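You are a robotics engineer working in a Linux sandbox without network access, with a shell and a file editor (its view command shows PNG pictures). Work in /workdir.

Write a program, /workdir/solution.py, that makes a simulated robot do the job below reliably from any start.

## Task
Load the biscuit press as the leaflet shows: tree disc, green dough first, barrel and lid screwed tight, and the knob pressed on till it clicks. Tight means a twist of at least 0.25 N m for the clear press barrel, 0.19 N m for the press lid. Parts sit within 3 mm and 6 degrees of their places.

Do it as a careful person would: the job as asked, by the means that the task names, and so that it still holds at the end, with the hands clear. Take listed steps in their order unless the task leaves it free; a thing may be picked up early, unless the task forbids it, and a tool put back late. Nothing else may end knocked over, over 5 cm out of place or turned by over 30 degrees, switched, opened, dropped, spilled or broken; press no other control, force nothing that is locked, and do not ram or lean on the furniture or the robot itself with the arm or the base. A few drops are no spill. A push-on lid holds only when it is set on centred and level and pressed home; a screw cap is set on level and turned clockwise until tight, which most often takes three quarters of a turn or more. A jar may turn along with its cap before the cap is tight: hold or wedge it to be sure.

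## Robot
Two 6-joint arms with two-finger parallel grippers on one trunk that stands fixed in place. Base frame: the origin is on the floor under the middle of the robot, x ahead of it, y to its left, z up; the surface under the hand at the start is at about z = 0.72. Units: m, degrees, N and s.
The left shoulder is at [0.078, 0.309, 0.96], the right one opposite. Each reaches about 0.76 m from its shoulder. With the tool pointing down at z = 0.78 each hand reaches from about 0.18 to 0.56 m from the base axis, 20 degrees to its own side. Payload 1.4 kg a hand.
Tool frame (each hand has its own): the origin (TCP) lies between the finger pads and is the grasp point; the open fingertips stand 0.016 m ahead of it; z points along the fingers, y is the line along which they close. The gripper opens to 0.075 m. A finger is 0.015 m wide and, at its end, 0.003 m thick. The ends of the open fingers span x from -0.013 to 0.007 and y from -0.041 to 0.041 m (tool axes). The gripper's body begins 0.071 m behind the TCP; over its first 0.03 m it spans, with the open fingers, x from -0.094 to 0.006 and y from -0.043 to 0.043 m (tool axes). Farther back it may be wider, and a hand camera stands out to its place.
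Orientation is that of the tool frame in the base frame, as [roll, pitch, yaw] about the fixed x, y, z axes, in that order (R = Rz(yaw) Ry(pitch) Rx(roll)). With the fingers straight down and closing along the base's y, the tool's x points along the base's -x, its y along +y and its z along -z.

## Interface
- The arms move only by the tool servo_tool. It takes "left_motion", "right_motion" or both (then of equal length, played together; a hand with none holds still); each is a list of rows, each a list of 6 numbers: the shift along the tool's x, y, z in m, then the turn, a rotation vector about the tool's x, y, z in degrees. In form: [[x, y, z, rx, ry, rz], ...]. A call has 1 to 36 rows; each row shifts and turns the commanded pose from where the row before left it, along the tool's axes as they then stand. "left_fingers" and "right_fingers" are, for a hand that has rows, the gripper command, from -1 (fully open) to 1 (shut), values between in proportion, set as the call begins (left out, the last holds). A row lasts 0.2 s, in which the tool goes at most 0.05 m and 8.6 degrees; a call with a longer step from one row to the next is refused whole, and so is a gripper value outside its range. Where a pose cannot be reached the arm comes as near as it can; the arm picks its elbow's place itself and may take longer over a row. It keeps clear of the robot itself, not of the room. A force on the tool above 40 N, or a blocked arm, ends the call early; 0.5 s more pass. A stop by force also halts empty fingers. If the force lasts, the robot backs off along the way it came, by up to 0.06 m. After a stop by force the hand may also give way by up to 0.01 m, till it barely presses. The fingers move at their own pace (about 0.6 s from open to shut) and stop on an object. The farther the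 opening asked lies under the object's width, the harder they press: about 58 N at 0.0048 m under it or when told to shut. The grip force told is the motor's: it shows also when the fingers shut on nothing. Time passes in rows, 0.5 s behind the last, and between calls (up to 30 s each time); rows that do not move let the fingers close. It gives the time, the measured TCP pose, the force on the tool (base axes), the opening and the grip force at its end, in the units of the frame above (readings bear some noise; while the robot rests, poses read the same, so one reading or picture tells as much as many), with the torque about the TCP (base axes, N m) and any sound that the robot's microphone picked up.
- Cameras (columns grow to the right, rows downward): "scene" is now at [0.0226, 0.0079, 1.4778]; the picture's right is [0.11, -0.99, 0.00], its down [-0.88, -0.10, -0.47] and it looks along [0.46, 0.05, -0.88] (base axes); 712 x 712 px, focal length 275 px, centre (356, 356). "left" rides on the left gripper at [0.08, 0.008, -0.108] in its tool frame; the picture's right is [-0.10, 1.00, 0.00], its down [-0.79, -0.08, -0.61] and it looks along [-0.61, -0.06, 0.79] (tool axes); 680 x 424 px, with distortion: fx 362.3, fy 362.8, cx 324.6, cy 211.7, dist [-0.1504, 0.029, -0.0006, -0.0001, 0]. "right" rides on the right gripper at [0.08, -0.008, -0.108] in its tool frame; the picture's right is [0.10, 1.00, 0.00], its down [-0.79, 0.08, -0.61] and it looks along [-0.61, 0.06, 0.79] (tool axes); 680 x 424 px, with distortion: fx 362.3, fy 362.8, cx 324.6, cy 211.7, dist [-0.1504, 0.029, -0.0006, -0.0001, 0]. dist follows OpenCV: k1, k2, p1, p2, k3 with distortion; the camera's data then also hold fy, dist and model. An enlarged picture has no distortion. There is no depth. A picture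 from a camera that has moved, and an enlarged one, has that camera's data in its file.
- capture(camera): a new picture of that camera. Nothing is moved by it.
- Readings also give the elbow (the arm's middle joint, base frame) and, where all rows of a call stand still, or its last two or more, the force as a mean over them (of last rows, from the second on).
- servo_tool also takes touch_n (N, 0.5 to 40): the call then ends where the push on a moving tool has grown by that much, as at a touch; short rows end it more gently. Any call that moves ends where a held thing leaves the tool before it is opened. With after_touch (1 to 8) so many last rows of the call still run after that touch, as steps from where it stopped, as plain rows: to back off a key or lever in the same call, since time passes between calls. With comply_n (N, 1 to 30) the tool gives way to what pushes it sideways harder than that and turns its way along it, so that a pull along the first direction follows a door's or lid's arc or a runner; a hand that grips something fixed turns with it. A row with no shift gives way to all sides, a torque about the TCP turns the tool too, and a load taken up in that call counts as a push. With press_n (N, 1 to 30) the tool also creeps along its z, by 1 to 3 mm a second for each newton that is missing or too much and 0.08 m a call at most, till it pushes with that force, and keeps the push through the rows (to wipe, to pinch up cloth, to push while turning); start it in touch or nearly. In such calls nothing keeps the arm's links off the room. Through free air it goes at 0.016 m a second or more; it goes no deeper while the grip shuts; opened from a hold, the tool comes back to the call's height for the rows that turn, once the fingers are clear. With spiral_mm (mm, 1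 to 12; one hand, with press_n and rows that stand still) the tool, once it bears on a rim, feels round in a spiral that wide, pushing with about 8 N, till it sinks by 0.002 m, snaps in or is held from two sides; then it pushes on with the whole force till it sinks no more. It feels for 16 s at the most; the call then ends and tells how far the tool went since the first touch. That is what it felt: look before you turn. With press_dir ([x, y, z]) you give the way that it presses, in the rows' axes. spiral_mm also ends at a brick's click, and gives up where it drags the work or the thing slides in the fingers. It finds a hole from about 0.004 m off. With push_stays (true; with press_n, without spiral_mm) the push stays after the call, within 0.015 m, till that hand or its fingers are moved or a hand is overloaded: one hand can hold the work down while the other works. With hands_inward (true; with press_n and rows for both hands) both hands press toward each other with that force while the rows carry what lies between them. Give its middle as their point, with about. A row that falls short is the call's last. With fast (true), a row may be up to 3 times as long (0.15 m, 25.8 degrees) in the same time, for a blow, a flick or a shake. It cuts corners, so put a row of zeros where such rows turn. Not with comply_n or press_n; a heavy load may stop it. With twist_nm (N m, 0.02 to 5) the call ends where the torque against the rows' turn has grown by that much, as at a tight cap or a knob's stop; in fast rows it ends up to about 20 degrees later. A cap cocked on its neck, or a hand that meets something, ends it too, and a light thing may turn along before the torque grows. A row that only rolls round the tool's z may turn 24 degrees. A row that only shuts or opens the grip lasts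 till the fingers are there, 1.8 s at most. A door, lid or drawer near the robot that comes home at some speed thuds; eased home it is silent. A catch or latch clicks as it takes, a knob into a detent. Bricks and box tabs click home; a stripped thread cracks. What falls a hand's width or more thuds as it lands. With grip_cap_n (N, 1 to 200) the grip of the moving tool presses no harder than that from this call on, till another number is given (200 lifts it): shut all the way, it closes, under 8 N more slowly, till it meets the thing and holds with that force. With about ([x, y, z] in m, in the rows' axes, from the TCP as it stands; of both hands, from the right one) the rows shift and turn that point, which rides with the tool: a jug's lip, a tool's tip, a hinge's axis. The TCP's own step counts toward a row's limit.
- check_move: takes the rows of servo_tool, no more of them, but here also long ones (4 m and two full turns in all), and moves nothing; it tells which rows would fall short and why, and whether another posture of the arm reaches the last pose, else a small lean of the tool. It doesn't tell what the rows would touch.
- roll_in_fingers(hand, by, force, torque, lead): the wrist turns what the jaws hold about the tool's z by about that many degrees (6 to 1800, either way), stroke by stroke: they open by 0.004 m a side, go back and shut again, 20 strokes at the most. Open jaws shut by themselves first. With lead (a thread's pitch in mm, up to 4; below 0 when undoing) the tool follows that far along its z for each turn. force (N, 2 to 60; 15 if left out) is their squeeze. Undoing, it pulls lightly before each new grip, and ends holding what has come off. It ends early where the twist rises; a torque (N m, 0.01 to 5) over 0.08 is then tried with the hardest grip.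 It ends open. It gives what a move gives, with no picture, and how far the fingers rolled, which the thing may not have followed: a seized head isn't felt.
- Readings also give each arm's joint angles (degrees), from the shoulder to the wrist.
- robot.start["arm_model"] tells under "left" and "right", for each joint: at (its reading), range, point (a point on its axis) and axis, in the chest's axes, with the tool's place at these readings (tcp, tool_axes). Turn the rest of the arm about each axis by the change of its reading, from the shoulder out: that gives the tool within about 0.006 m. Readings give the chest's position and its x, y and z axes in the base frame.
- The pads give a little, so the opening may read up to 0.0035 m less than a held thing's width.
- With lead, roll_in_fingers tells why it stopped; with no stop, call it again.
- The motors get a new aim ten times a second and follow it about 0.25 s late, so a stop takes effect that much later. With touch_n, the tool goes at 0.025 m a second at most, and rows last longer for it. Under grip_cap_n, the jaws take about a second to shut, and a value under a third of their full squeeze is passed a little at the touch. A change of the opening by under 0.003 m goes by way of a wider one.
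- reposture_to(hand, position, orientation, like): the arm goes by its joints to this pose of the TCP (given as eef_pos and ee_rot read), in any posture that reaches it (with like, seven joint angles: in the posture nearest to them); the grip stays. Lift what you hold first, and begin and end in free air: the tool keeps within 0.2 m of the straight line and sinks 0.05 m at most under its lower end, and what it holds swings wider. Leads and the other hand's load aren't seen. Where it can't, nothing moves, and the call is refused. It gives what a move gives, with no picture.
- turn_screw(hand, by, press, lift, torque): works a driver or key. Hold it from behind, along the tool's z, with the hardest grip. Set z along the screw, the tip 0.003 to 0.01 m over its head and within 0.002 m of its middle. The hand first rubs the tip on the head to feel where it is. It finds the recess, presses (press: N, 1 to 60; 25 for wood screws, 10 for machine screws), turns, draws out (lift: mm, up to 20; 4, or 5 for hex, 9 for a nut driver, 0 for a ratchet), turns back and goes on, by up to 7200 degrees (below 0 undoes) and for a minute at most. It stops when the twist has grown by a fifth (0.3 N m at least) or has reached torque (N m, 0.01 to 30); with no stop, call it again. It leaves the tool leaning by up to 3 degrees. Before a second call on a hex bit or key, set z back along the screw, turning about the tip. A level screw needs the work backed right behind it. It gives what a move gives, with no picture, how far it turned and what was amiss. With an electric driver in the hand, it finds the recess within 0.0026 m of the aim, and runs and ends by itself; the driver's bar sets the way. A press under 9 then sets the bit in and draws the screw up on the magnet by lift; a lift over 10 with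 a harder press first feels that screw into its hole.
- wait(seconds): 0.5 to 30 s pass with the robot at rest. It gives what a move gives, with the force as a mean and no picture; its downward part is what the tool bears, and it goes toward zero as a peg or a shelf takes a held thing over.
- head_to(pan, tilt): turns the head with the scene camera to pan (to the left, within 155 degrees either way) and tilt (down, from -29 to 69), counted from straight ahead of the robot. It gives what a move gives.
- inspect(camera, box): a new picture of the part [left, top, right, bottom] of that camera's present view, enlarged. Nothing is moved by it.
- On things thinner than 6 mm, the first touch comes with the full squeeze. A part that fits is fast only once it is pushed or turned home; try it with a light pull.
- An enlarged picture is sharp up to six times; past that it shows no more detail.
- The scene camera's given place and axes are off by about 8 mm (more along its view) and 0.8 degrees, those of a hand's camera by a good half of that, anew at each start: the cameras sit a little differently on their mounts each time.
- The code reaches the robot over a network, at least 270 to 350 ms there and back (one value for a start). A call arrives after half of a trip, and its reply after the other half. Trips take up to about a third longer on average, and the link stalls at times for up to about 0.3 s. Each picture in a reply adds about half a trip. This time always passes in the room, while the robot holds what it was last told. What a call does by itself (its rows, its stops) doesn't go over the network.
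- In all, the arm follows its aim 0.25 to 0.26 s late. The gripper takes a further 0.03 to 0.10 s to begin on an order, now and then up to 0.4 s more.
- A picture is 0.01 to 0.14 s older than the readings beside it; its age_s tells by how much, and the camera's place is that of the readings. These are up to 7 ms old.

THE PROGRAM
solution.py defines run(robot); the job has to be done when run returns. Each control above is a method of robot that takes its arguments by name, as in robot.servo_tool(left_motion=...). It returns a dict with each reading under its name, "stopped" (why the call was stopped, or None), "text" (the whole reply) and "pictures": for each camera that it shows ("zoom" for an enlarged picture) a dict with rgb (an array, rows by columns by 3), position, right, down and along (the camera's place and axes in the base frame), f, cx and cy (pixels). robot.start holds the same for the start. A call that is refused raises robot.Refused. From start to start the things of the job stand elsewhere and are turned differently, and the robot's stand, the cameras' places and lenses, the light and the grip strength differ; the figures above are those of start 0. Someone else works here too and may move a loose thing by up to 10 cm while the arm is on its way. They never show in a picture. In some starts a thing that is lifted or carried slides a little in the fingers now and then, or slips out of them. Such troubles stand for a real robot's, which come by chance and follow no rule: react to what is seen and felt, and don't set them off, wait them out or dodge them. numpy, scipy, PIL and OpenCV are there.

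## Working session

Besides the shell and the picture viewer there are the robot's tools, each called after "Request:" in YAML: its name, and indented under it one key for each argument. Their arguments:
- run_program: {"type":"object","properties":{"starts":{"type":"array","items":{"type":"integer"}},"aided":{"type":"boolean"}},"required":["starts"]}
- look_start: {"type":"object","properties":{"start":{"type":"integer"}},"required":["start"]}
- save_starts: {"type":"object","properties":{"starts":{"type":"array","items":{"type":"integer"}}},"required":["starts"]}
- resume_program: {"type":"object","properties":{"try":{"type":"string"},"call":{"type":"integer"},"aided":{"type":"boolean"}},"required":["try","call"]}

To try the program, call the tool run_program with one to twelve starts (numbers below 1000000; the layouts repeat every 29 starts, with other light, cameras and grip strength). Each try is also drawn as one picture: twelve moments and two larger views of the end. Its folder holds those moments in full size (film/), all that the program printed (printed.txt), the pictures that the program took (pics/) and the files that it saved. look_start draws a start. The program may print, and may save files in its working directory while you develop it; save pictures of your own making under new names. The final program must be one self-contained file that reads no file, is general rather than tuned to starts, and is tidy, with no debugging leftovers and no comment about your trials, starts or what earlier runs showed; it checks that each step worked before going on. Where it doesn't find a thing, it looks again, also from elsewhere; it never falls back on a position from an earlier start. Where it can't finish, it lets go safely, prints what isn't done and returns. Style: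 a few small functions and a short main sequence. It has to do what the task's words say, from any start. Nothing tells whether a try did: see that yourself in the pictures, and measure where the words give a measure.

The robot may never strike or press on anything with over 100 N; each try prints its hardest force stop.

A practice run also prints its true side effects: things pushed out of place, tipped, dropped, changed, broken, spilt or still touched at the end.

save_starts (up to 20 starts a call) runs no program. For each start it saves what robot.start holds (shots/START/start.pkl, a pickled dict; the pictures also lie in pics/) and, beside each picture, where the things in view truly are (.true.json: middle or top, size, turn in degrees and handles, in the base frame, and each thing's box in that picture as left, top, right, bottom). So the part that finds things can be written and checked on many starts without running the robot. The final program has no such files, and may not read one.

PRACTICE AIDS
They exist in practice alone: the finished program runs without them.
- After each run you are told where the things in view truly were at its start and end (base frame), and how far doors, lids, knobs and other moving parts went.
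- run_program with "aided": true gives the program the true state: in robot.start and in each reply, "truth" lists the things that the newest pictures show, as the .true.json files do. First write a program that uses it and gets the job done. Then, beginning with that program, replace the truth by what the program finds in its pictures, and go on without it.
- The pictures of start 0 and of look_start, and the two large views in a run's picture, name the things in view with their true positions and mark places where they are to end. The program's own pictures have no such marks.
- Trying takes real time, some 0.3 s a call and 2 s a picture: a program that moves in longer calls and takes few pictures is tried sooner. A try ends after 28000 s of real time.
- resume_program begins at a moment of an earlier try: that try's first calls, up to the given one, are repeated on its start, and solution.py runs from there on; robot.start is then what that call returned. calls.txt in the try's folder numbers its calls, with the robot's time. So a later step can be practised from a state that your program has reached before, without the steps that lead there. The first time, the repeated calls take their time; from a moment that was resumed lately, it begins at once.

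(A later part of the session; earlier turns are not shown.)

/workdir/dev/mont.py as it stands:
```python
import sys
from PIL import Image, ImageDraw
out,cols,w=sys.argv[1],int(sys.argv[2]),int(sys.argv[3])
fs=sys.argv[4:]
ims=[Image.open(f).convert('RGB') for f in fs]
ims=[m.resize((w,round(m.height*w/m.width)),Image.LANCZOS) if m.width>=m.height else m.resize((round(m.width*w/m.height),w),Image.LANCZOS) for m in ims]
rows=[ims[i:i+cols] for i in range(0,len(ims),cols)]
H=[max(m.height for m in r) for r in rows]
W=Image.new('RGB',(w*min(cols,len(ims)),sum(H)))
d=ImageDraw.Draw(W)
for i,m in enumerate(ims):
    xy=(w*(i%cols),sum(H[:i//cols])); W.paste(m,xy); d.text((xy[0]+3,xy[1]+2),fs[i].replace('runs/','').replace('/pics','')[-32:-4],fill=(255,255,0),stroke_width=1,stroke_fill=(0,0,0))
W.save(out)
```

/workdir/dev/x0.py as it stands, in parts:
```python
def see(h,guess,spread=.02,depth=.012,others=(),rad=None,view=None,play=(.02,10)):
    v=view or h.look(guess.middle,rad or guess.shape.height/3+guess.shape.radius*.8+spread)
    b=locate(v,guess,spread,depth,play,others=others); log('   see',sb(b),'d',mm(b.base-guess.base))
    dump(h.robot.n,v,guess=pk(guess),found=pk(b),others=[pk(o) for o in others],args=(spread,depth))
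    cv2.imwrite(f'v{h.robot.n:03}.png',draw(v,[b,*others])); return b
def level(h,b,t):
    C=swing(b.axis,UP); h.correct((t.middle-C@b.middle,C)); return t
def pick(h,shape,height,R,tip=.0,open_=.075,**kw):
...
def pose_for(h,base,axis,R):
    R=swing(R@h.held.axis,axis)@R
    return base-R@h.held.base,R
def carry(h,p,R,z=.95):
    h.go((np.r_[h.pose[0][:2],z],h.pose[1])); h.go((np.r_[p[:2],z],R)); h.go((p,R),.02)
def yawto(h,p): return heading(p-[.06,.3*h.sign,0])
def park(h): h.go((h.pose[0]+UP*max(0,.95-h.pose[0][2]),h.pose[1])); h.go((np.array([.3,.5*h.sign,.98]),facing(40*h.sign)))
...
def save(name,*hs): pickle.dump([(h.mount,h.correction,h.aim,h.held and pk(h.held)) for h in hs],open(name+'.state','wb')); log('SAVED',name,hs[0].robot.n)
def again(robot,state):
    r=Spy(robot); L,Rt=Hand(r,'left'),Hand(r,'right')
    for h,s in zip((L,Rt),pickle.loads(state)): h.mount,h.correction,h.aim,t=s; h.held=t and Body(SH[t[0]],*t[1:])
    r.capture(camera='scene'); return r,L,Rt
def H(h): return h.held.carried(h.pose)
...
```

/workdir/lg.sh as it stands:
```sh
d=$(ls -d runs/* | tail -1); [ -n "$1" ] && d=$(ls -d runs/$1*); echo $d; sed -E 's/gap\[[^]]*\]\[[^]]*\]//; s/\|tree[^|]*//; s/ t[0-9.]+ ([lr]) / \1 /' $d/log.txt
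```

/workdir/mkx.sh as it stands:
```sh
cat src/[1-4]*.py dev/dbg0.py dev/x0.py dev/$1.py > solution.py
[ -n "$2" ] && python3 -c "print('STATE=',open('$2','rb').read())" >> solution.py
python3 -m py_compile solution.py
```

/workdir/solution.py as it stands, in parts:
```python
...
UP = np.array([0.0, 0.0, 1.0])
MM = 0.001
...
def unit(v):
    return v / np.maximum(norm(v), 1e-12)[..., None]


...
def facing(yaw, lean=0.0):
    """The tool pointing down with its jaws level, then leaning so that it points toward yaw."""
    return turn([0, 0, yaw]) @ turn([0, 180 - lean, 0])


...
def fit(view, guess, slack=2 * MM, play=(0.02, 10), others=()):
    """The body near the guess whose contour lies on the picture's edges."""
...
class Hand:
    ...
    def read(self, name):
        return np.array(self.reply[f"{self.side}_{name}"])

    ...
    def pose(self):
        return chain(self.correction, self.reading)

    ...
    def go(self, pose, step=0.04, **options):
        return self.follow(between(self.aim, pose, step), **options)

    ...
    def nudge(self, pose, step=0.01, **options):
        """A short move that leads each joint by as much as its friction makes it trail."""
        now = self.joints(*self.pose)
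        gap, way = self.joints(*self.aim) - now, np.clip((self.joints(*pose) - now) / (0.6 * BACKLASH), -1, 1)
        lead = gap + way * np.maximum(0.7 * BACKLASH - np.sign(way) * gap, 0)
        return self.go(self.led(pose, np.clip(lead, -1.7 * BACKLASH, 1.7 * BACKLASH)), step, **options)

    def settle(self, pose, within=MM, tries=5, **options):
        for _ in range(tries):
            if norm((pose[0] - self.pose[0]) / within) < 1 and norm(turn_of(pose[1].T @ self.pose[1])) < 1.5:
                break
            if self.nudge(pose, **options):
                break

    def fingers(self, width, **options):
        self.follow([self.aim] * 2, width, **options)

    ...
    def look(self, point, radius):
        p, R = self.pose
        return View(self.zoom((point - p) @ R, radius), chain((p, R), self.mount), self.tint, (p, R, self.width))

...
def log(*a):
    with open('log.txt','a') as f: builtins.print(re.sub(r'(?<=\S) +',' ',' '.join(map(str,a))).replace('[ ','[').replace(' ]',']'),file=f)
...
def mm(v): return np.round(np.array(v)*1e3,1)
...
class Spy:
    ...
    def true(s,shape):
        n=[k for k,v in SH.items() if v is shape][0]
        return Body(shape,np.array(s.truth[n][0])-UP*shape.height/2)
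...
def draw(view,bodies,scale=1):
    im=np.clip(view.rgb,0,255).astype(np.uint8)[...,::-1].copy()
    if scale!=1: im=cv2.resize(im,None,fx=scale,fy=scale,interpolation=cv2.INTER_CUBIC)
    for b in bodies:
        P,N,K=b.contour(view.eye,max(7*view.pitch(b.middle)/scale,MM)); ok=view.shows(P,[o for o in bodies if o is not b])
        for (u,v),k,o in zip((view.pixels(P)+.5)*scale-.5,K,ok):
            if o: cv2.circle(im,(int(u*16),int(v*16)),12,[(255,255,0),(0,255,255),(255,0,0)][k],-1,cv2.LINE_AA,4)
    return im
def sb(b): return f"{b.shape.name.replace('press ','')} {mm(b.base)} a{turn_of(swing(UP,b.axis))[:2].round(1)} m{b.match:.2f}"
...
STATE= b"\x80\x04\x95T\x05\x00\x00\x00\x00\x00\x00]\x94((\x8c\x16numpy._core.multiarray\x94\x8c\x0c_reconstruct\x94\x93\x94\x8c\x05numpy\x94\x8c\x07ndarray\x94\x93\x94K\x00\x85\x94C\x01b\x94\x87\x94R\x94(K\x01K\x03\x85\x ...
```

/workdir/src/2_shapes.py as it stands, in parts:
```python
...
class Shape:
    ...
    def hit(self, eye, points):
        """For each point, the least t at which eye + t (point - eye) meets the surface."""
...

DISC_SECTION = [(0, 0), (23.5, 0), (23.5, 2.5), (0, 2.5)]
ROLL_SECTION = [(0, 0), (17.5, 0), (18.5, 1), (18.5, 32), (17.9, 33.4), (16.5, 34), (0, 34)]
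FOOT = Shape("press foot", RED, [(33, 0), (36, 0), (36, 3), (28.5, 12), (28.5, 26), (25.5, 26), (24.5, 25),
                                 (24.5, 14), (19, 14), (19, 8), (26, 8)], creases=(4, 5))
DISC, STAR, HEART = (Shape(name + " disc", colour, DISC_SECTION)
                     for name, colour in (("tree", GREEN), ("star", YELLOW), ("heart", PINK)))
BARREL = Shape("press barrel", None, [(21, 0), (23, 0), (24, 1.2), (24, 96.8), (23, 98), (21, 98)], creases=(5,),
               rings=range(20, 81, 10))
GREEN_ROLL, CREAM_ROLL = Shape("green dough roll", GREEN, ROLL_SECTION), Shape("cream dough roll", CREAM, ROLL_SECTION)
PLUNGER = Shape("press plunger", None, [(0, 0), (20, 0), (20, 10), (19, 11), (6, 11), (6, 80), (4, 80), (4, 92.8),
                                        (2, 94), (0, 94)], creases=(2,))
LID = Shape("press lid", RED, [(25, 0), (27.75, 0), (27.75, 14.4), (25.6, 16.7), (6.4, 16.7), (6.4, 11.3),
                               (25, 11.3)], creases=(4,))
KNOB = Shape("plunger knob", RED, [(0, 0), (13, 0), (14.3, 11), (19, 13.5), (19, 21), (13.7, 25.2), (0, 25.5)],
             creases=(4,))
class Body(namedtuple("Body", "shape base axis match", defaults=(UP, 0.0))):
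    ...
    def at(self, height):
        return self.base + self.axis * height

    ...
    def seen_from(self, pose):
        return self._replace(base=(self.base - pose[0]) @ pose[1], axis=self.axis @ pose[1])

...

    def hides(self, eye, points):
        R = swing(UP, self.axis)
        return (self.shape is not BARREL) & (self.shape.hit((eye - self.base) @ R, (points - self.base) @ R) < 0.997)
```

```bash
cd /workdir && sh lg.sh
```

```text
runs/016_start11
#1 capture |foot [351, -152, 734] y93.0 t3 |barrel [348, -153, 792] y-86.0 t3
#4 r [346.8 -143.3 831.9]  F[-1 0 2] T[-0.03, 0.06, 0.02] w45.8 g60 |foot [351, -152, 735] y93.0 t3 
#5 r [347.1 -143.1 831.9]  F[0 0 -1] T[0.01, 0.02, 0.0] w74.7 g0 {'right_fingers': -1.0} |foot [351, -152, 733] y93.0 t0 |barrel [351, -152, 790] y-86.0 t0
#6 r [345.8 -144. 828.2]  F[2 1 0] T[-0.04, 0.05, -0.02] w74.7 g0 
   see barrel [350.1 -150.9 742.6] a[0.4 -0.] m0.67 d [-0.9 1.1 1.6]
#8 r [346.9 -143. 830.9]  F[3 2 0] T[-0.02, 0.02, -0.05] w74.7 g0 
#9 r [347. -142.7 831.1]  F[2 1 0] T[-0.03, 0.03, 0.01] w46.5 g60 {'right_fingers': 1.0} |barrel [351, -152, 791] y-86.0 t0
#10 r [342.7 -143.8 825.6]  F[2 1 22] T[-0.26, 0.25, 0.0] w46.5 g60 |foot [351, -152, 733] y94.0 t0 |barrel [351, -152, 791] y-85.0 t0
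#11 r [344. -143.8 823.9]  F[3 0 23] T[0.06, 0.5, -0.02] w46.5 g60 |foot [351, -152, 733] y93.0 t0 |barrel [351, -152, 790] y-114.0 t0
#12 r [346.4 -143.2 824.2]  F[2 -1 22] T[0.15, 0.44, 0.05] w46.5 g60 |barrel [350, -152, 790] y-144.0 t0
#13 r [346.8 -144.1 824.1]  F[4 -1 23] T[0.14, 0.49, 0.1] w46.5 g60 |foot [350, -152, 733] y92.0 t1 |barrel [350, -152, 790] y-174.0 t1
#14 r [345.9 -145.4 823.2]  F[3 -1 23] T[0.43, 0.28, 0.11] w46.5 g59 |foot [350, -153, 733] y92.0 t0 |barrel [350, -152, 790] y155.0 t1
#15 r [346.5 -147. 823.6]  F[2 -1 21] T[0.45, 0.12, 0.06] w46.5 g60 |foot [350, -153, 733] y91.0 t0 |barrel [349, -152, 789] y125.0 t1
#16 r [344.6 -148.6 823.3]  F[1 -2 22] T[0.41, -0.25, 0.04] w46.5 g59 |foot [349, -153, 733] y90.0 t0 |barrel [349, -153, 789] y95.0 t0
#17 r [348.3 -144.7 829.7]  F[0 -1 0] T[-0.02, -0.05, 0.01] w46.5 g60 |foot [349, -151, 733] y90.0 t0 |barrel [349, -152, 789] y94.0 t0
#18 r [347.9 -143.6 829.5]  F[1 0 0] T[0.01, -0.04, 0.02] w75.0 g0 {'right_fingers': -1.0} |barrel [349, -151, 789] y94.0 t0
#19 r [346.4 -143.2 830.9]  F[2 1 -1] T[0.0, -0.01, -0.04] w75.0 g0 
   see barrel [348.5 -151.1 739.7] a[0. 0.] m0.64 d [-0.5 -0.1 -0.3]
#21 r [345.5 -141.3 830.4]  F[2 0 0] T[0.0, 0.03, 0.03] w75.0 g0 
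#22 r [344.8 -142. 830.3]  F[0 0 0] T[0.05, -0.02, -0.01] w46.5 g60 {'right_fingers': 1.0} |foot [348, -151, 733] y90.0 t0 
#23 r [339.8 -142. 824.7]  F[1 -1 23] T[0.18, -0.26, 0.01] w46.5 g60 |barrel [348, -151, 789] y94.0 t0
#24 r [343.2 -141.7 824.3]  F[1 -1 22] T[0.14, -0.07, 0.04] w46.5 g59 |barrel [348, -151, 789] y65.0 t0
#25 r [344.2 -142.2 823.4]  F[1 -1 22] T[0.22, 0.23, 0.04] w46.5 g60 |foot [348, -151, 733] y89.0 t0 |barrel [348, -151, 788] y36.0 t0
#26 r [345. -143.3 823.]  F[2 0 21] T[0.12, 0.4, 0.07] w46.5 g59 |barrel [348, -151, 788] y6.0 t0
#27 r [344.5 -145.6 821.9]  F[3 1 21] T[0.25, 0.26, 0.04] w46.5 g60 |barrel [348, -151, 788] y-25.0 t0
#28 r [344.1 -145.8 822.3]  F[3 0 22] T[0.38, 0.22, 0.04] w46.5 g60 |barrel [348, -151, 788] y-55.0 t0
#29 r [343.1 -147.4 823.]  F[4 0 23] T[0.18, 0.4, 0.09] w46.5 g60 |foot [348, -151, 733] y88.0 t0 |barrel [348, -151, 788] y-85.0 t0
#30 r [347. -144.9 828.6]  F[1 0 1] T[-0.11, 0.03, 0.06] w46.5 g60 |foot [348, -152, 733] y88.0 t0 |barrel [347, -152, 788] y-86.0 t0
#31 r [346.1 -142.5 829.2]  F[1 1 -1] T[-0.02, 0.02, 0.02] w74.5 g0 {'right_fingers': -1.0} |foot [348, -151, 733] y88.0 t0 |barrel [348, -151, 788] y-86.0 t0
#32 r [344.8 -142.9 828.2]  F[3 2 -1] T[-0.02, 0.07, -0.04] w74.5 g0 
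   see barrel [347.5 -151.6 738.1] a[-0.2 0.2] m0.63 d [-0.5 -0.6 -0.9]
#34 r [344.3 -143.2 828.4]  F[0 -1 0] T[-0.02, -0.04, 0.0] w46.5 g60 {'right_fingers': 1.0} 
#35 r [339.1 -142.9 822.8]  F[3 1 23] T[-0.09, 0.25, -0.08] w46.5 g60 |barrel [347, -151, 787] y-86.0 t0
#36 r [341.8 -142.5 822.8]  F[2 0 24] T[0.15, 0.36, 0.0] w46.5 g60 |foot [347, -151, 733] y88.0 t0 |barrel [347, -151, 787] y-114.0 t0
#37 r [342.1 -142.7 821.8]  F[1 -1 22] T[0.2, 0.37, 0.05] w46.5 g60 |foot [347, -152, 733] y88.0 t0 |barrel [347, -151, 787] y-144.0 t0
#38 r [343.4 -144.3 821.1]  F[3 -1 23] T[0.33, 0.18, 0.05] w46.5 g60 |foot [347, -152, 733] y87.0 t0 |barrel [347, -152, 787] y-174.0 t0
#39 r [344.6 -144.8 821.5]  F[0 0 21] T[0.51, -0.01, 0.03] w46.5 g60 |barrel [347, -151, 787] y156.0 t0
#40 r [341.7 -145.4 820.9]  F[3 0 23] T[0.44, 0.1, 0.04] w46.5 g60 |foot [346, -152, 733] y86.0 t0 |barrel [346, -151, 786] y126.0 t0
#41 r [340.6 -146.3 821.2]  F[3 -2 24] T[0.4, -0.24, 0.13] w46.5 g60 |foot [346, -152, 733] y85.0 t0 |barrel [346, -152, 786] y96.0 t0
#42 r [344.9 -143.9 827.3]  F[1 0 0] T[-0.02, -0.02, -0.02] w46.5 g60 |foot [345, -150, 733] y85.0 t0 |barrel [346, -151, 786] y95.0 t0
#43 r [344.5 -143.2 827.4]  F[0 1 -1] T[0.0, -0.02, 0.04] w74.5 g0 {'right_fingers': -1.0} |barrel [345, -150, 786] y95.0 t0
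#44 r [343.1 -142.9 827.7]  F[1 1 0] T[-0.06, 0.02, -0.03] w74.5 g0 
   see barrel [345.7 -148.8 738.1] a[0.1 -0.2] m0.60 d [0.7 1.2 1.1]
#46 r [340.4 -139.6 827.9]  F[3 1 0] T[-0.05, -0.02, 0.03] w74.5 g0 
#47 r [340.1 -139.6 827.1]  F[1 0 -1] T[0.01, 0.0, -0.01] w46.5 g60 {'right_fingers': 1.0} 
#48 r [335.7 -140.7 821.2]  F[1 0 23] T[-0.14, 0.17, -0.07] w46.5 g60 |barrel [345, -150, 786] y96.0 t0
#49 r [337.3 -140.1 820.9]  F[-2 -2 24] T[0.28, -0.49, 0.38] w46.5 g60 |foot [342, -151, 733] y75.0 t0 |barrel [342, -151, 786] y69.0 t0
#50 r [335.1 -145.1 820.2]  F[0 -1 21] T[0.06, -0.27, 0.32] w46.5 g60 |foot [338, -155, 733] y46.0 t0 |barrel [338, -155, 786] y39.0 t0
#51 r [326.2 -149.3 819.2]  F[-1 0 21] T[0.15, -0.07, 0.51] w46.5 g60 |foot [327, -158, 733] y17.0 t0 |barrel [327, -158, 786] y10.0 t0
#52 r [326.1 -148.7 819.3]  F[0 -1 22] T[0.14, -0.16, -0.04] w46.5 g60 
#53 r [325.5 -148.4 819.2]  F[-1 1 21] T[-0.29, -0.36, -0.23] w46.5 g60 |foot [327, -158, 733] y19.0 t0 |barrel [327, -158, 786] y11.0 t0
#54 r [325.1 -150. 819.3]  F[-2 0 22] T[-0.15, -0.42, -0.15] w46.5 g60 |foot [326, -160, 733] y23.0 t1 |barrel [327, -161, 786] y15.0 t1
#55 r [324.3 -151.6 819.2]  F[-2 0 20] T[-0.22, -0.41, -0.18] w46.5 g60 |foot [326, -162, 733] y26.0 t0 |barrel [326, -162, 786] y19.0 t0
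#56 r [324.3 -153.1 819.2]  F[-1 -1 20] T[-0.04, -0.5, -0.18] w46.5 g60 |foot [326, -165, 733] y30.0 t0 |barrel [326, -165, 786] y23.0 t0
#57 r [324. -155.1 818.9]  F[-1 0 20] T[-0.26, -0.44, -0.29] w46.5 g60 |foot [326, -167, 733] y34.0 t0 |barrel [326, -167, 786] y27.0 t0
#58 r [324.1 -157. 819.]  F[-1 0 23] T[-0.11, -0.54, -0.19] w46.5 g60 |foot [326, -169, 733] y38.0 t0 |barrel [327, -169, 786] y31.0 t0
#59 r [323.6 -158.7 819.]  F[0 -1 23] T[-0.29, -0.48, -0.22] w46.5 g60 |foot [326, -171, 733] y41.0 t0 |barrel [326, -171, 786] y35.0 t0
#60 r [324.1 -160.7 819.2]  F[-1 -2 24] T[-0.14, -0.67, -0.13] w46.5 g60 |foot [326, -173, 733] y45.0 t1 |barrel [327, -173, 786] y39.0 t1
#61 r [324.3 -162.2 819.2]  F[0 -1 23] T[-0.05, -0.65, -0.18] w46.5 g60 |foot [327, -175, 733] y49.0 t1 |barrel [327, -175, 786] y42.0 t1
#62 r [329.7 -157.3 823.8]  F[-1 -1 1] T[-0.28, 0.15, -0.04] w46.5 g60 |foot [333, -168, 734] y51.0 t1 |barrel [332, -168, 787] y44.0 t1
SAVED c 62
```

```bash
cd /workdir && python3 - <<'EOF'
s=open('src/2_shapes.py').read()
s=s.replace('''

DISC_SECTION =''','''
    def hides(self, eye, points):
        return (self.hit(eye, points) < 0.997) & (len(self.rings) == 0)


class Stack:
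    """Parts on one axis, given as (shape, height of its underside), seen as one."""

    def __init__(self, parts):
        self.name, self.colour, self.parts = "press", None, parts
        self.radius, self.height = np.max([(shape.radius, z + shape.height) for shape, z in parts], 0)

    def contour(self, eye, spacing):
        pieces = [(z, *shape.contour(eye - z * UP, spacing)) for shape, z in self.parts if shape in (FOOT, BARREL, LID)]
        points, normals, kinds = (np.concatenate(c) for c in zip(*[(p + z * UP, n, k) for z, p, n, k in pieces]))
        keep = ~self.hides(eye, points + unit(eye - points) * 2 * MM)
        return points[keep], normals[keep], kinds[keep]

    def hides(self, eye, points):
        return np.any([shape.hides(eye - z * UP, points - z * UP) for shape, z in self.parts], 0)


DISC_SECTION =''',1)
s=s.replace("return (self.shape is not BARREL) & (self.shape.hit((eye - self.base) @ R, (points - self.base) @ R) < 0.997)","return self.shape.hides((eye - self.base) @ R, (points - self.base) @ R)")
open('src/2_shapes.py','w').write(s)
EOF
cat >> dev/x0.py <<'EOF'
SEATS=[(FOOT,0),(DISC,.014),(BARREL,.017),(GREEN_ROLL,.0165),(CREAM_ROLL,.0505),(PLUNGER,.0845),(LID,.1035),(KNOB,.165)]
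def both(h,press,first=False):
    v=h.look((H(h).middle*2+press.base)/3,.065); t=h.robot.true(FOOT)
    h.held=see(h,H(h),.004,0,view=v).seen_from(h.pose)
    f=see(h,press._replace(shape=FOOT),.02 if first else .005,.012 if first else 0,view=v,others=[H(h)])
    p=fit(v,f._replace(shape=press.shape),others=[H(h)]); log('   ',sb(p)); cv2.imwrite(f'v{h.robot.n:03}.png',draw(v,[p,H(h)]))
    return level(h,p,t._replace(shape=press.shape))
def put(h,k,lean,mouth,end,yaw=0):
    press=h.robot.true(FOOT)._replace(shape=Stack(SEATS[:k])); R=facing(yawto(h,press.base)+yaw,lean)
    carry(h,*pose_for(h,press.at(mouth+.025),UP,R),.99); press=both(h,press,True)
    for i in range(2):
        h.settle(pose_for(h,press.at(mouth+.005),UP,R),np.array([1,1,2.5])*MM,5); press=both(h,press); log('  off',mm(H(h).base-press.at(mouth)))
    h.nudge(pose_for(h,press.at(end),UP,R),.006); press=both(h,press); log('  off',mm(H(h).base-press.at(end)))
    return press,R
def leave(h): h.go(h.pose); h.fingers(.075); h.go((h.pose[0]+UP*.05,h.pose[1]),.02)
EOF
cat > dev/x3.py <<'EOF'
def run(robot):
    r,L,h=again(robot,STATE); h.aim=h.pose; leave(h); park(h); r.capture(camera='scene')
    for k,s,lean in ((3,GREEN_ROLL,38),(4,CREAM_ROLL,30)):
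        pick(L,s,.030,facing(yawto(L,r.true(s).base),lean),tip=.006); put(L,k,lean,.115,.098); leave(L)
    park(L); r.capture(camera='scene'); save('d',L,h)
    pick(h,PLUNGER,.066,facing(yawto(h,r.true(PLUNGER).base),33),tip=.004,open_=.05); put(h,5,33,.115,.086); save('e',L,h)
EOF
sh mkx.sh x3 runs/016_start11/c.state; tail -2 runs/016_start11/calls.txt;  sed -i 's/h.aim=h.pose; //' solution.py
```

```text
131 187.4 s servo_tool
132 189.1 s servo_tool
```

Request:
resume_program:
  try: "016_start11"
  call: 132
  aided: true

```text
start 11: the program ran to its end; ended at 325 s after 101 calls; force stops 0; side effects: press plunger is still touched; picture: runs/017_start11/film.png
truly, at the start (base frame, m): biscuit press foot middle [0.348, -0.154, 0.733], turned 93.0 degrees; tree disc middle [0.365, 0.176, 0.741], turned -66.0 degrees; green dough roll middle [0.623, 0.073, 0.737], turned -51.0 degrees; cream dough roll middle [0.576, 0.271, 0.745], turned 20.0 degrees; press plunger middle [0.631, -0.175, 0.767], turned 131.0 degrees; clear press barrel middle [0.444, -0.155, 0.769], turned -86.0 degrees; press lid middle [0.524, -0.136, 0.728], turned 69.0 degrees; plunger knob middle [0.42, 0.013, 0.733], turned 119.0 degrees; star disc middle [0.398, 0.104, 0.741], turned -66.0 degrees; disc holder middle [0.365, 0.176, 0.73], turned 24.0 degrees; heart disc middle [0.332, 0.249, 0.741], turned -66.0 degrees; dough board middle [0.569, 0.243, 0.724], turned 8.0 degrees
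truly, at the end (base frame, m): biscuit press foot middle [0.379, -0.159, 0.754], turned 127.0 degrees; green dough roll middle [0.41, -0.14, 0.748], turned -58.0 degrees; cream dough roll middle [0.619, 0.343, 0.737], turned 97.0 degrees; press plunger middle [0.417, -0.147, 0.822], turned 143.0 degrees; clear press barrel middle [0.425, -0.132, 0.748], turned 128.0 degrees; press lid middle [0.524, -0.136, 0.728], turned 69.0 degrees; plunger knob middle [0.42, 0.013, 0.733], turned 119.0 degrees; star disc middle [0.398, 0.104, 0.741], turned -66.0 degrees; heart disc middle [0.332, 0.249, 0.741], turned -66.0 degrees; disc holder middle [0.365, 0.176, 0.73], turned 24.0 degrees; dough board middle [0.63, 0.217, 0.724], turned 13.0 degrees; leaflet middle [0.84, 0.038, 0.853], turned -88.0 degrees
```

```bash
cd /workdir && sh lg.sh | sed -E 's/T\[[^]]*\]//; s/ y-?[0-9.]+//g' | grep -v 'see foot' | grep -v 'g0 $'; python3 dev/mont.py tmp/m.png 5 400 runs/017_start11/v*.png
```

```text
runs/017_start11
#1 capture |foot [333, -167, 734] t1
#3 capture |barrel [333, -168, 787] t1
#4 r [328.8 -158.2 823.5]  F[0 0 1]  w46.5 g60 
#5 r [329.2 -157.9 822.3]  F[2 1 0]  w74.5 g0 {'right_fingers': -1.0} |foot [333, -167, 733] t0 |barrel [333, -167, 786] t0
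#11 l [616.9 69.8 942.7]  F[-5 3 -1]  w75.0 g0 {'left_fingers': -1.0} 
   see green dough roll [626.9 75.5 718.1] a[2.5 1.1] m0.66 d [3.9 2.5 -1.9]
#19 l [621.3 67.8 755.6]  F[1 0 0]  w34.7 g59 {'left_fingers': 1.0} |green [622, 72, 737] t0
#20 l [615.8 69.4 777.6]  F[-2 0 -2]  w34.7 g60 |green [617, 74, 759] t1
   see green dough roll [616.9 74.7 743.9] a[-1. -0.9] m0.84 d [0.4 -0.5 2.1]
held [14.7 -0.3 27.6] [-0.5744 0.0111 -0.8185]
#22 l [617.9 67.7 953.8]  F[-3 2 0]  w34.7 g60 left hand out of reach, approached as far as the arm can: row 4 (row 4: the arm can't take that pose from this posture; short by 0.015 m and 0.0 degrees) |green [614, 75, 924] t1
#23 l [332.8 -172.8 937.4]  F[-2 3 0]  w34.7 g60 |green [335, -167, 918] t2
#24 l [339.6 -183.5 860.1]  F[0 -1 5]  w34.7 g60 |foot [333, -171, 737] t7 |green [342, -178, 841] t1 |barrel [337, -175, 790] t7
#25 inspect |green [343, -179, 841] t1
   see green dough roll [339.1 -178.5 831.] a[-2.1 -2.1] m0.83 d [-0.5 1.1 0.3]
    press [330.4 -185.9 717.7] a[-3.5 6.2] m0.21
#26 l [360.4 -196.2 857.9]  F[-4 7 10]  w34.7 g60 |foot [338, -173, 744] t20 |green [364, -192, 840] t7 |barrel [352, -183, 794] t20
#27 l [359.5 -198.1 858.8]  F[0 1 8]  w34.7 g60 |green [365, -192, 840] t7 |barrel [352, -184, 794] t20
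#28 l [359.4 -198.3 859.]  F[1 2 8]  w34.7 g59 |green [365, -193, 840] t7
#29 l [359.3 -198.5 859.1]  F[0 0 8]  w34.7 g60 
#30 l [359.1 -198. 859.5]  F[2 0 7]  w34.7 g59 |foot [338, -173, 744] t19 |green [364, -192, 840] t8 |barrel [352, -184, 794] t19
#31 inspect |foot [338, -174, 744] t19
   see green dough roll [345.8 -187.6 839.] a[-2.9 -2.5] m0.72 d [-0.6 1.1 0.2]
    press [326.8 -172.7 724.5] a[-0.8 3.] m0.14
  off [13.1 -16.5 0.]
#32 l [363.5 -193.2 858.9]  F[0 1 6]  w34.7 g59 |foot [338, -173, 744] t20 |green [368, -188, 840] t10 |barrel [354, -182, 794] t20
#33 l [362.6 -193.5 859.1]  F[1 1 7]  w34.7 g59 |foot [338, -173, 744] t19 |green [367, -188, 840] t10 |barrel [354, -182, 794] t19
#34 l [362.4 -193.8 858.8]  F[0 3 7]  w34.7 g60 |foot [338, -174, 744] t19
#35 l [362.2 -194. 858.9]  F[0 2 7]  w34.7 g59 |barrel [354, -182, 794] t19
#36 l [362.4 -194.1 859.2]  F[0 2 6]  w34.7 g60 |green [367, -189, 840] t10
   see green dough roll [353.6 -187.9 846.6] a[-4.7 -3.8] m0.76 d [0. -0. -0.]
    press [336.9 -177.8 730.1] a[-1.9 1.6] m0.15
  off [13.4 -13.9 1.5]
#38 l [372.1 -201. 855.6]  F[-1 5 16]  w34.7 g60 |foot [341, -176, 747] t25 |green [378, -196, 839] t12 |barrel [360, -188, 795] t25
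#39 inspect |foot [341, -177, 747] t26 |green [378, -198, 839] t12 |barrel [361, -188, 795] t26
   see green dough roll [360.4 -195.6 845.3] a[-2.6 -1.6] m0.85 d [-0.6 1. -0.1]
    press [338. -175.1 731.7] a[-1.6 -0.1] m0.12
  off [22.5 -23.7 14.9]
#40 l [379.6 -210.9 855.]  F[-1 4 12]  w34.7 g60 |foot [343, -179, 749] t30 |green [383, -207, 838] t13 |barrel [364, -194, 795] t30
#41 l [383.8 -218.7 841.2]  F[0 1 5]  w74.7 g1 {'left_fingers': -1.0} |foot [335, -183, 749] t30 |green [343, -193, 766] t30 |barrel [351, -204, 795] t30
#42 l [394. -214.8 843.7]  F[0 -2 1]  w74.7 g0 |foot [335, -182, 748] t28 |green [343, -191, 765] t28 |barrel [352, -201, 795] t28
#43 l [403.6 -207.2 844.3]  F[0 1 1]  w74.7 g0 |foot [334, -182, 746] t25 |green [341, -190, 765] t25 |barrel [349, -198, 794] t25
#44 l [586. 267.2 764.3]  F[-1 -1 0]  w74.7 g0 {'left_fingers': -1.0} |foot [379, -159, 754] t96 |green [410, -140, 748] t97 |cream [591, 330, 745] t1 |barrel [425, -132, 748] t96
#45 l [673.3 261.3 751.3]  F[-1 0 3]  w74.7 g0 stops so far: 1 stopped in row 4 (left hand): the arm was blocked (hand on something outside); the commanded pose is now the measured one |cream [619, 343, 737] t0 |dough board [662, 240, 724] t0
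   see cream dough roll [576. 271. 728.] a[0. 0.] m0.00 d [0. 0. 0.]
#47 l [659. 259.3 750.9]  F[-1 0 2]  w74.7 g0 stops so far: 2 stopped in row 17 (left hand): the arm was blocked (hand on something outside); the commanded pose is now the measured one |dough board [653, 237, 724] t0
#48 l [655.7 259.4 749.2]  F[0 0 1]  w0.0 g43 {'left_fingers': 1.0} stops so far: 2 |dough board [650, 224, 724] t0
#49 l [637.1 253.6 749.8]  F[0 -1 0]  w0.0 g42 stops so far: 3 stopped in row 8 (left hand): the arm was blocked (hand on something outside); the commanded pose is now the measured one |dough board [630, 217, 724] t0
   see cream dough roll [543. 271.4 734.1] a[-2.5 6.1] m0.00 d [0. 0. 0.]
held [169.1 -2. 26.8] [-0.7966 0.068 -0.6006]
#51 l [654.2 263.9 844.5]  F[-2 -1 -3]  w0.0 g43 stops so far: 3 
#52 l [453.7 -218.7 965.4]  F[-4 5 -2]  w0.0 g42 stops so far: 3 
#53 l [454.3 -217.7 988.3]  F[0 -1 -1]  w0.0 g42 left hand out of reach, approached as far as the arm can: row 3 (row 3: the arm is stretched; short by 0.015 m and 0.0 degrees) stops so far: 3 
   see cream dough roll [371.7 -160.9 869.2] a[-0.5 1.7] m0.00 d [0. 0. 0.]
    press [379. -159. 741.] a[0. 0.] m0.00
#55 l [451.1 -217.2 957.6]  F[5 -5 1]  w0.0 g42 stops so far: 3 
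#56 l [451.3 -215.6 955.8]  F[-5 6 -2]  w0.0 g43 stops so far: 3 
#57 l [449.6 -216.8 957.]  F[-5 5 -2]  w0.0 g42 stops so far: 3 
#58 l [451. -216.2 958.1]  F[-1 2 -1]  w0.0 g42 stops so far: 3 
#59 l [450.6 -216.6 958.5]  F[0 -1 1]  w0.0 g42 stops so far: 3 
   see cream dough roll [372.6 -152.3 841.8] a[1. 2.1] m0.00 d [0. 0. 0.]
    press [379. -159. 741.] a[0. 0.] m0.00
  off [-6.4 6.7 -14.2]
#61 l [450.6 -216.5 958.1]  F[-2 2 0]  w0.0 g42 stops so far: 3 
#62 l [451.7 -216.8 960.6]  F[-3 4 -1]  w0.0 g43 stops so far: 3 
#63 l [452.3 -218.4 963.3]  F[-4 5 -1]  w0.0 g42 stops so far: 3 
#64 l [452.4 -218.5 963.5]  F[0 2 0]  w0.0 g42 stops so far: 3 
#65 l [452.4 -218.5 963.5]  F[-1 1 -1]  w0.0 g43 stops so far: 3 
   see cream dough roll [374.7 -156.1 845.8] a[0.5 1.6] m0.00 d [0. 0. 0.]
    press [379. -159. 741.] a[0. 0.] m0.00
  off [-4.3 2.9 -10.2]
#67 l [447.2 -217.7 931.1]  F[4 -4 0]  w0.0 g43 stops so far: 3 
   see cream dough roll [373.4 -148.5 815.5] a[1.7 2.4] m0.00 d [0. 0. 0.]
    press [379. -159. 741.] a[0. 0.] m0.00
  off [-5.6 10.5 -23.5]
#69 l [443.3 -214.8 912.9]  F[-4 4 -1]  w0.0 g43 stops so far: 3 
#70 l [441.5 -215.9 913.2]  F[-2 2 0]  w75.0 g0 {'left_fingers': -1.0} stops so far: 3 
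#71 l [443.7 -209.9 952.6]  F[-4 4 -1]  w75.0 g0 stops so far: 3 
#72 l [437.1 -206.7 924.8]  F[2 -4 0]  w75.0 g0 stops so far: 3 
#73 l [319.2 499.6 875.2]  F[-2 -2 0]  w75.0 g0 stops so far: 3 
SAVED d 74
#75 r [290.7 -498.4 964.7]  F[0 0 0]  w74.5 g0 stops so far: 3 
#76 r [620. -171.1 947.8]  F[-6 -1 -2]  w50.6 g0 {'right_fingers': -0.3333333333333335} stops so far: 3 
#77 r [626.7 -166.8 868.2]  F[2 -1 2]  w50.6 g0 stops so far: 3 
   see plunger [640.7 -178.6 711.2] a[-0.9 0.1] m0.79 d [9.7 -3.6 -8.8]
#79 r [634. -167.2 790.3]  F[-3 0 0]  w50.6 g0 stops so far: 3 
#80 r [636.6 -166.8 793.6]  F[-2 -1 0]  w50.6 g0 stops so far: 3 
#81 r [636.1 -166.4 794.]  F[0 0 -1]  w50.6 g0 stops so far: 3 
#82 r [636.4 -166.6 795.8]  F[-4 -1 -1]  w50.6 g0 stops so far: 3 
#83 r [638.2 -166.4 797.5]  F[3 0 0]  w9.9 g60 {'right_fingers': 1.0} stops so far: 3 |plunger [631, -174, 767] t1
#84 r [627.7 -169.2 817.7]  F[-1 -1 -2]  w9.9 g60 stops so far: 3 |plunger [620, -177, 787] t2
   see plunger [613.5 -180.6 744.1] a[-1.3 0.9] m0.88 d [-6.1 -2.2 3.3]
held [41.3 -0.9 53.4] [-0.5357 0.0145 -0.8443]
#86 r [616.2 -171.9 1005.1]  F[-2 0 0]  w9.9 g60 stops so far: 3 |plunger [594, -183, 953] t3
#87 r [380. -159.1 980.3]  F[3 1 0]  w9.9 g60 stops so far: 3 |plunger [389, -164, 980] t1
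#88 r [382.9 -155.8 944.4]  F[2 0 0]  w9.9 g59 stops so far: 3 |plunger [378, -166, 915] t1
   see plunger [376.6 -164.5 883.4] a[-0.3 0.4] m0.92 d [-0.5 0. 0.2]
    press [379.1 -144.7 731.8] a[7.4 2.1] m0.31
#90 r [390.7 -164. 907.2]  F[-1 0 0]  w9.9 g60 stops so far: 3 |plunger [384, -169, 878] t7
#91 r [389.6 -162. 904.7]  F[-2 -2 -1]  w9.9 g60 stops so far: 3 |plunger [383, -169, 876] t7
#92 r [391.3 -160.2 908.4]  F[1 0 -1]  w9.9 g60 stops so far: 3 |plunger [385, -167, 879] t7
#93 r [392.7 -162. 910.4]  F[0 -1 -2]  w9.9 g60 stops so far: 3 |plunger [386, -167, 880] t7
#94 r [393.3 -160.4 910.5]  F[-1 -1 -1]  w9.9 g60 stops so far: 3 |plunger [387, -166, 881] t7
   see plunger [378.7 -159.7 859.7] a[-0.1 -0.2] m0.94 d [0.1 0.1 -0.1]
    press [395. -146.9 722.3] a[2.8 -0.7] m0.09
  off [-14.7 -6.2 23.1]
#96 r [402.8 -157. 890.]  F[0 0 0]  w9.9 g60 stops so far: 3 |plunger [397, -161, 861] t9
#97 r [402. -156.5 886.7]  F[-3 0 -1]  w9.9 g60 stops so far: 3 |plunger [395, -160, 858] t9
#98 r [407.8 -154.2 892.6]  F[-2 1 -2]  w9.9 g60 stops so far: 3 |plunger [402, -158, 863] t10
#99 inspect |plunger [402, -157, 863] t10
   see plunger [378.9 -159.4 859.6] a[0. -0.] m0.93 d [-0.1 0. -0.]
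    press [389. -156.4 727.7] a[-1.4 1.1] m0.12
  off [-12.7 -6.1 16.6]
#100 r [422.2 -140.7 851.]  F[-2 -1 0]  w9.9 g60 stops so far: 3 |plunger [417, -147, 822] t9
   see plunger [379.7 -160.6 829.2] a[0.2 -0.5] m0.91 d [-0. 0. -0.1]
    press [379.4 -158.2 746.6] a[-10. -0.3] m0.07
  off [0.8 -16.8 -5.2]
SAVED e 101
```

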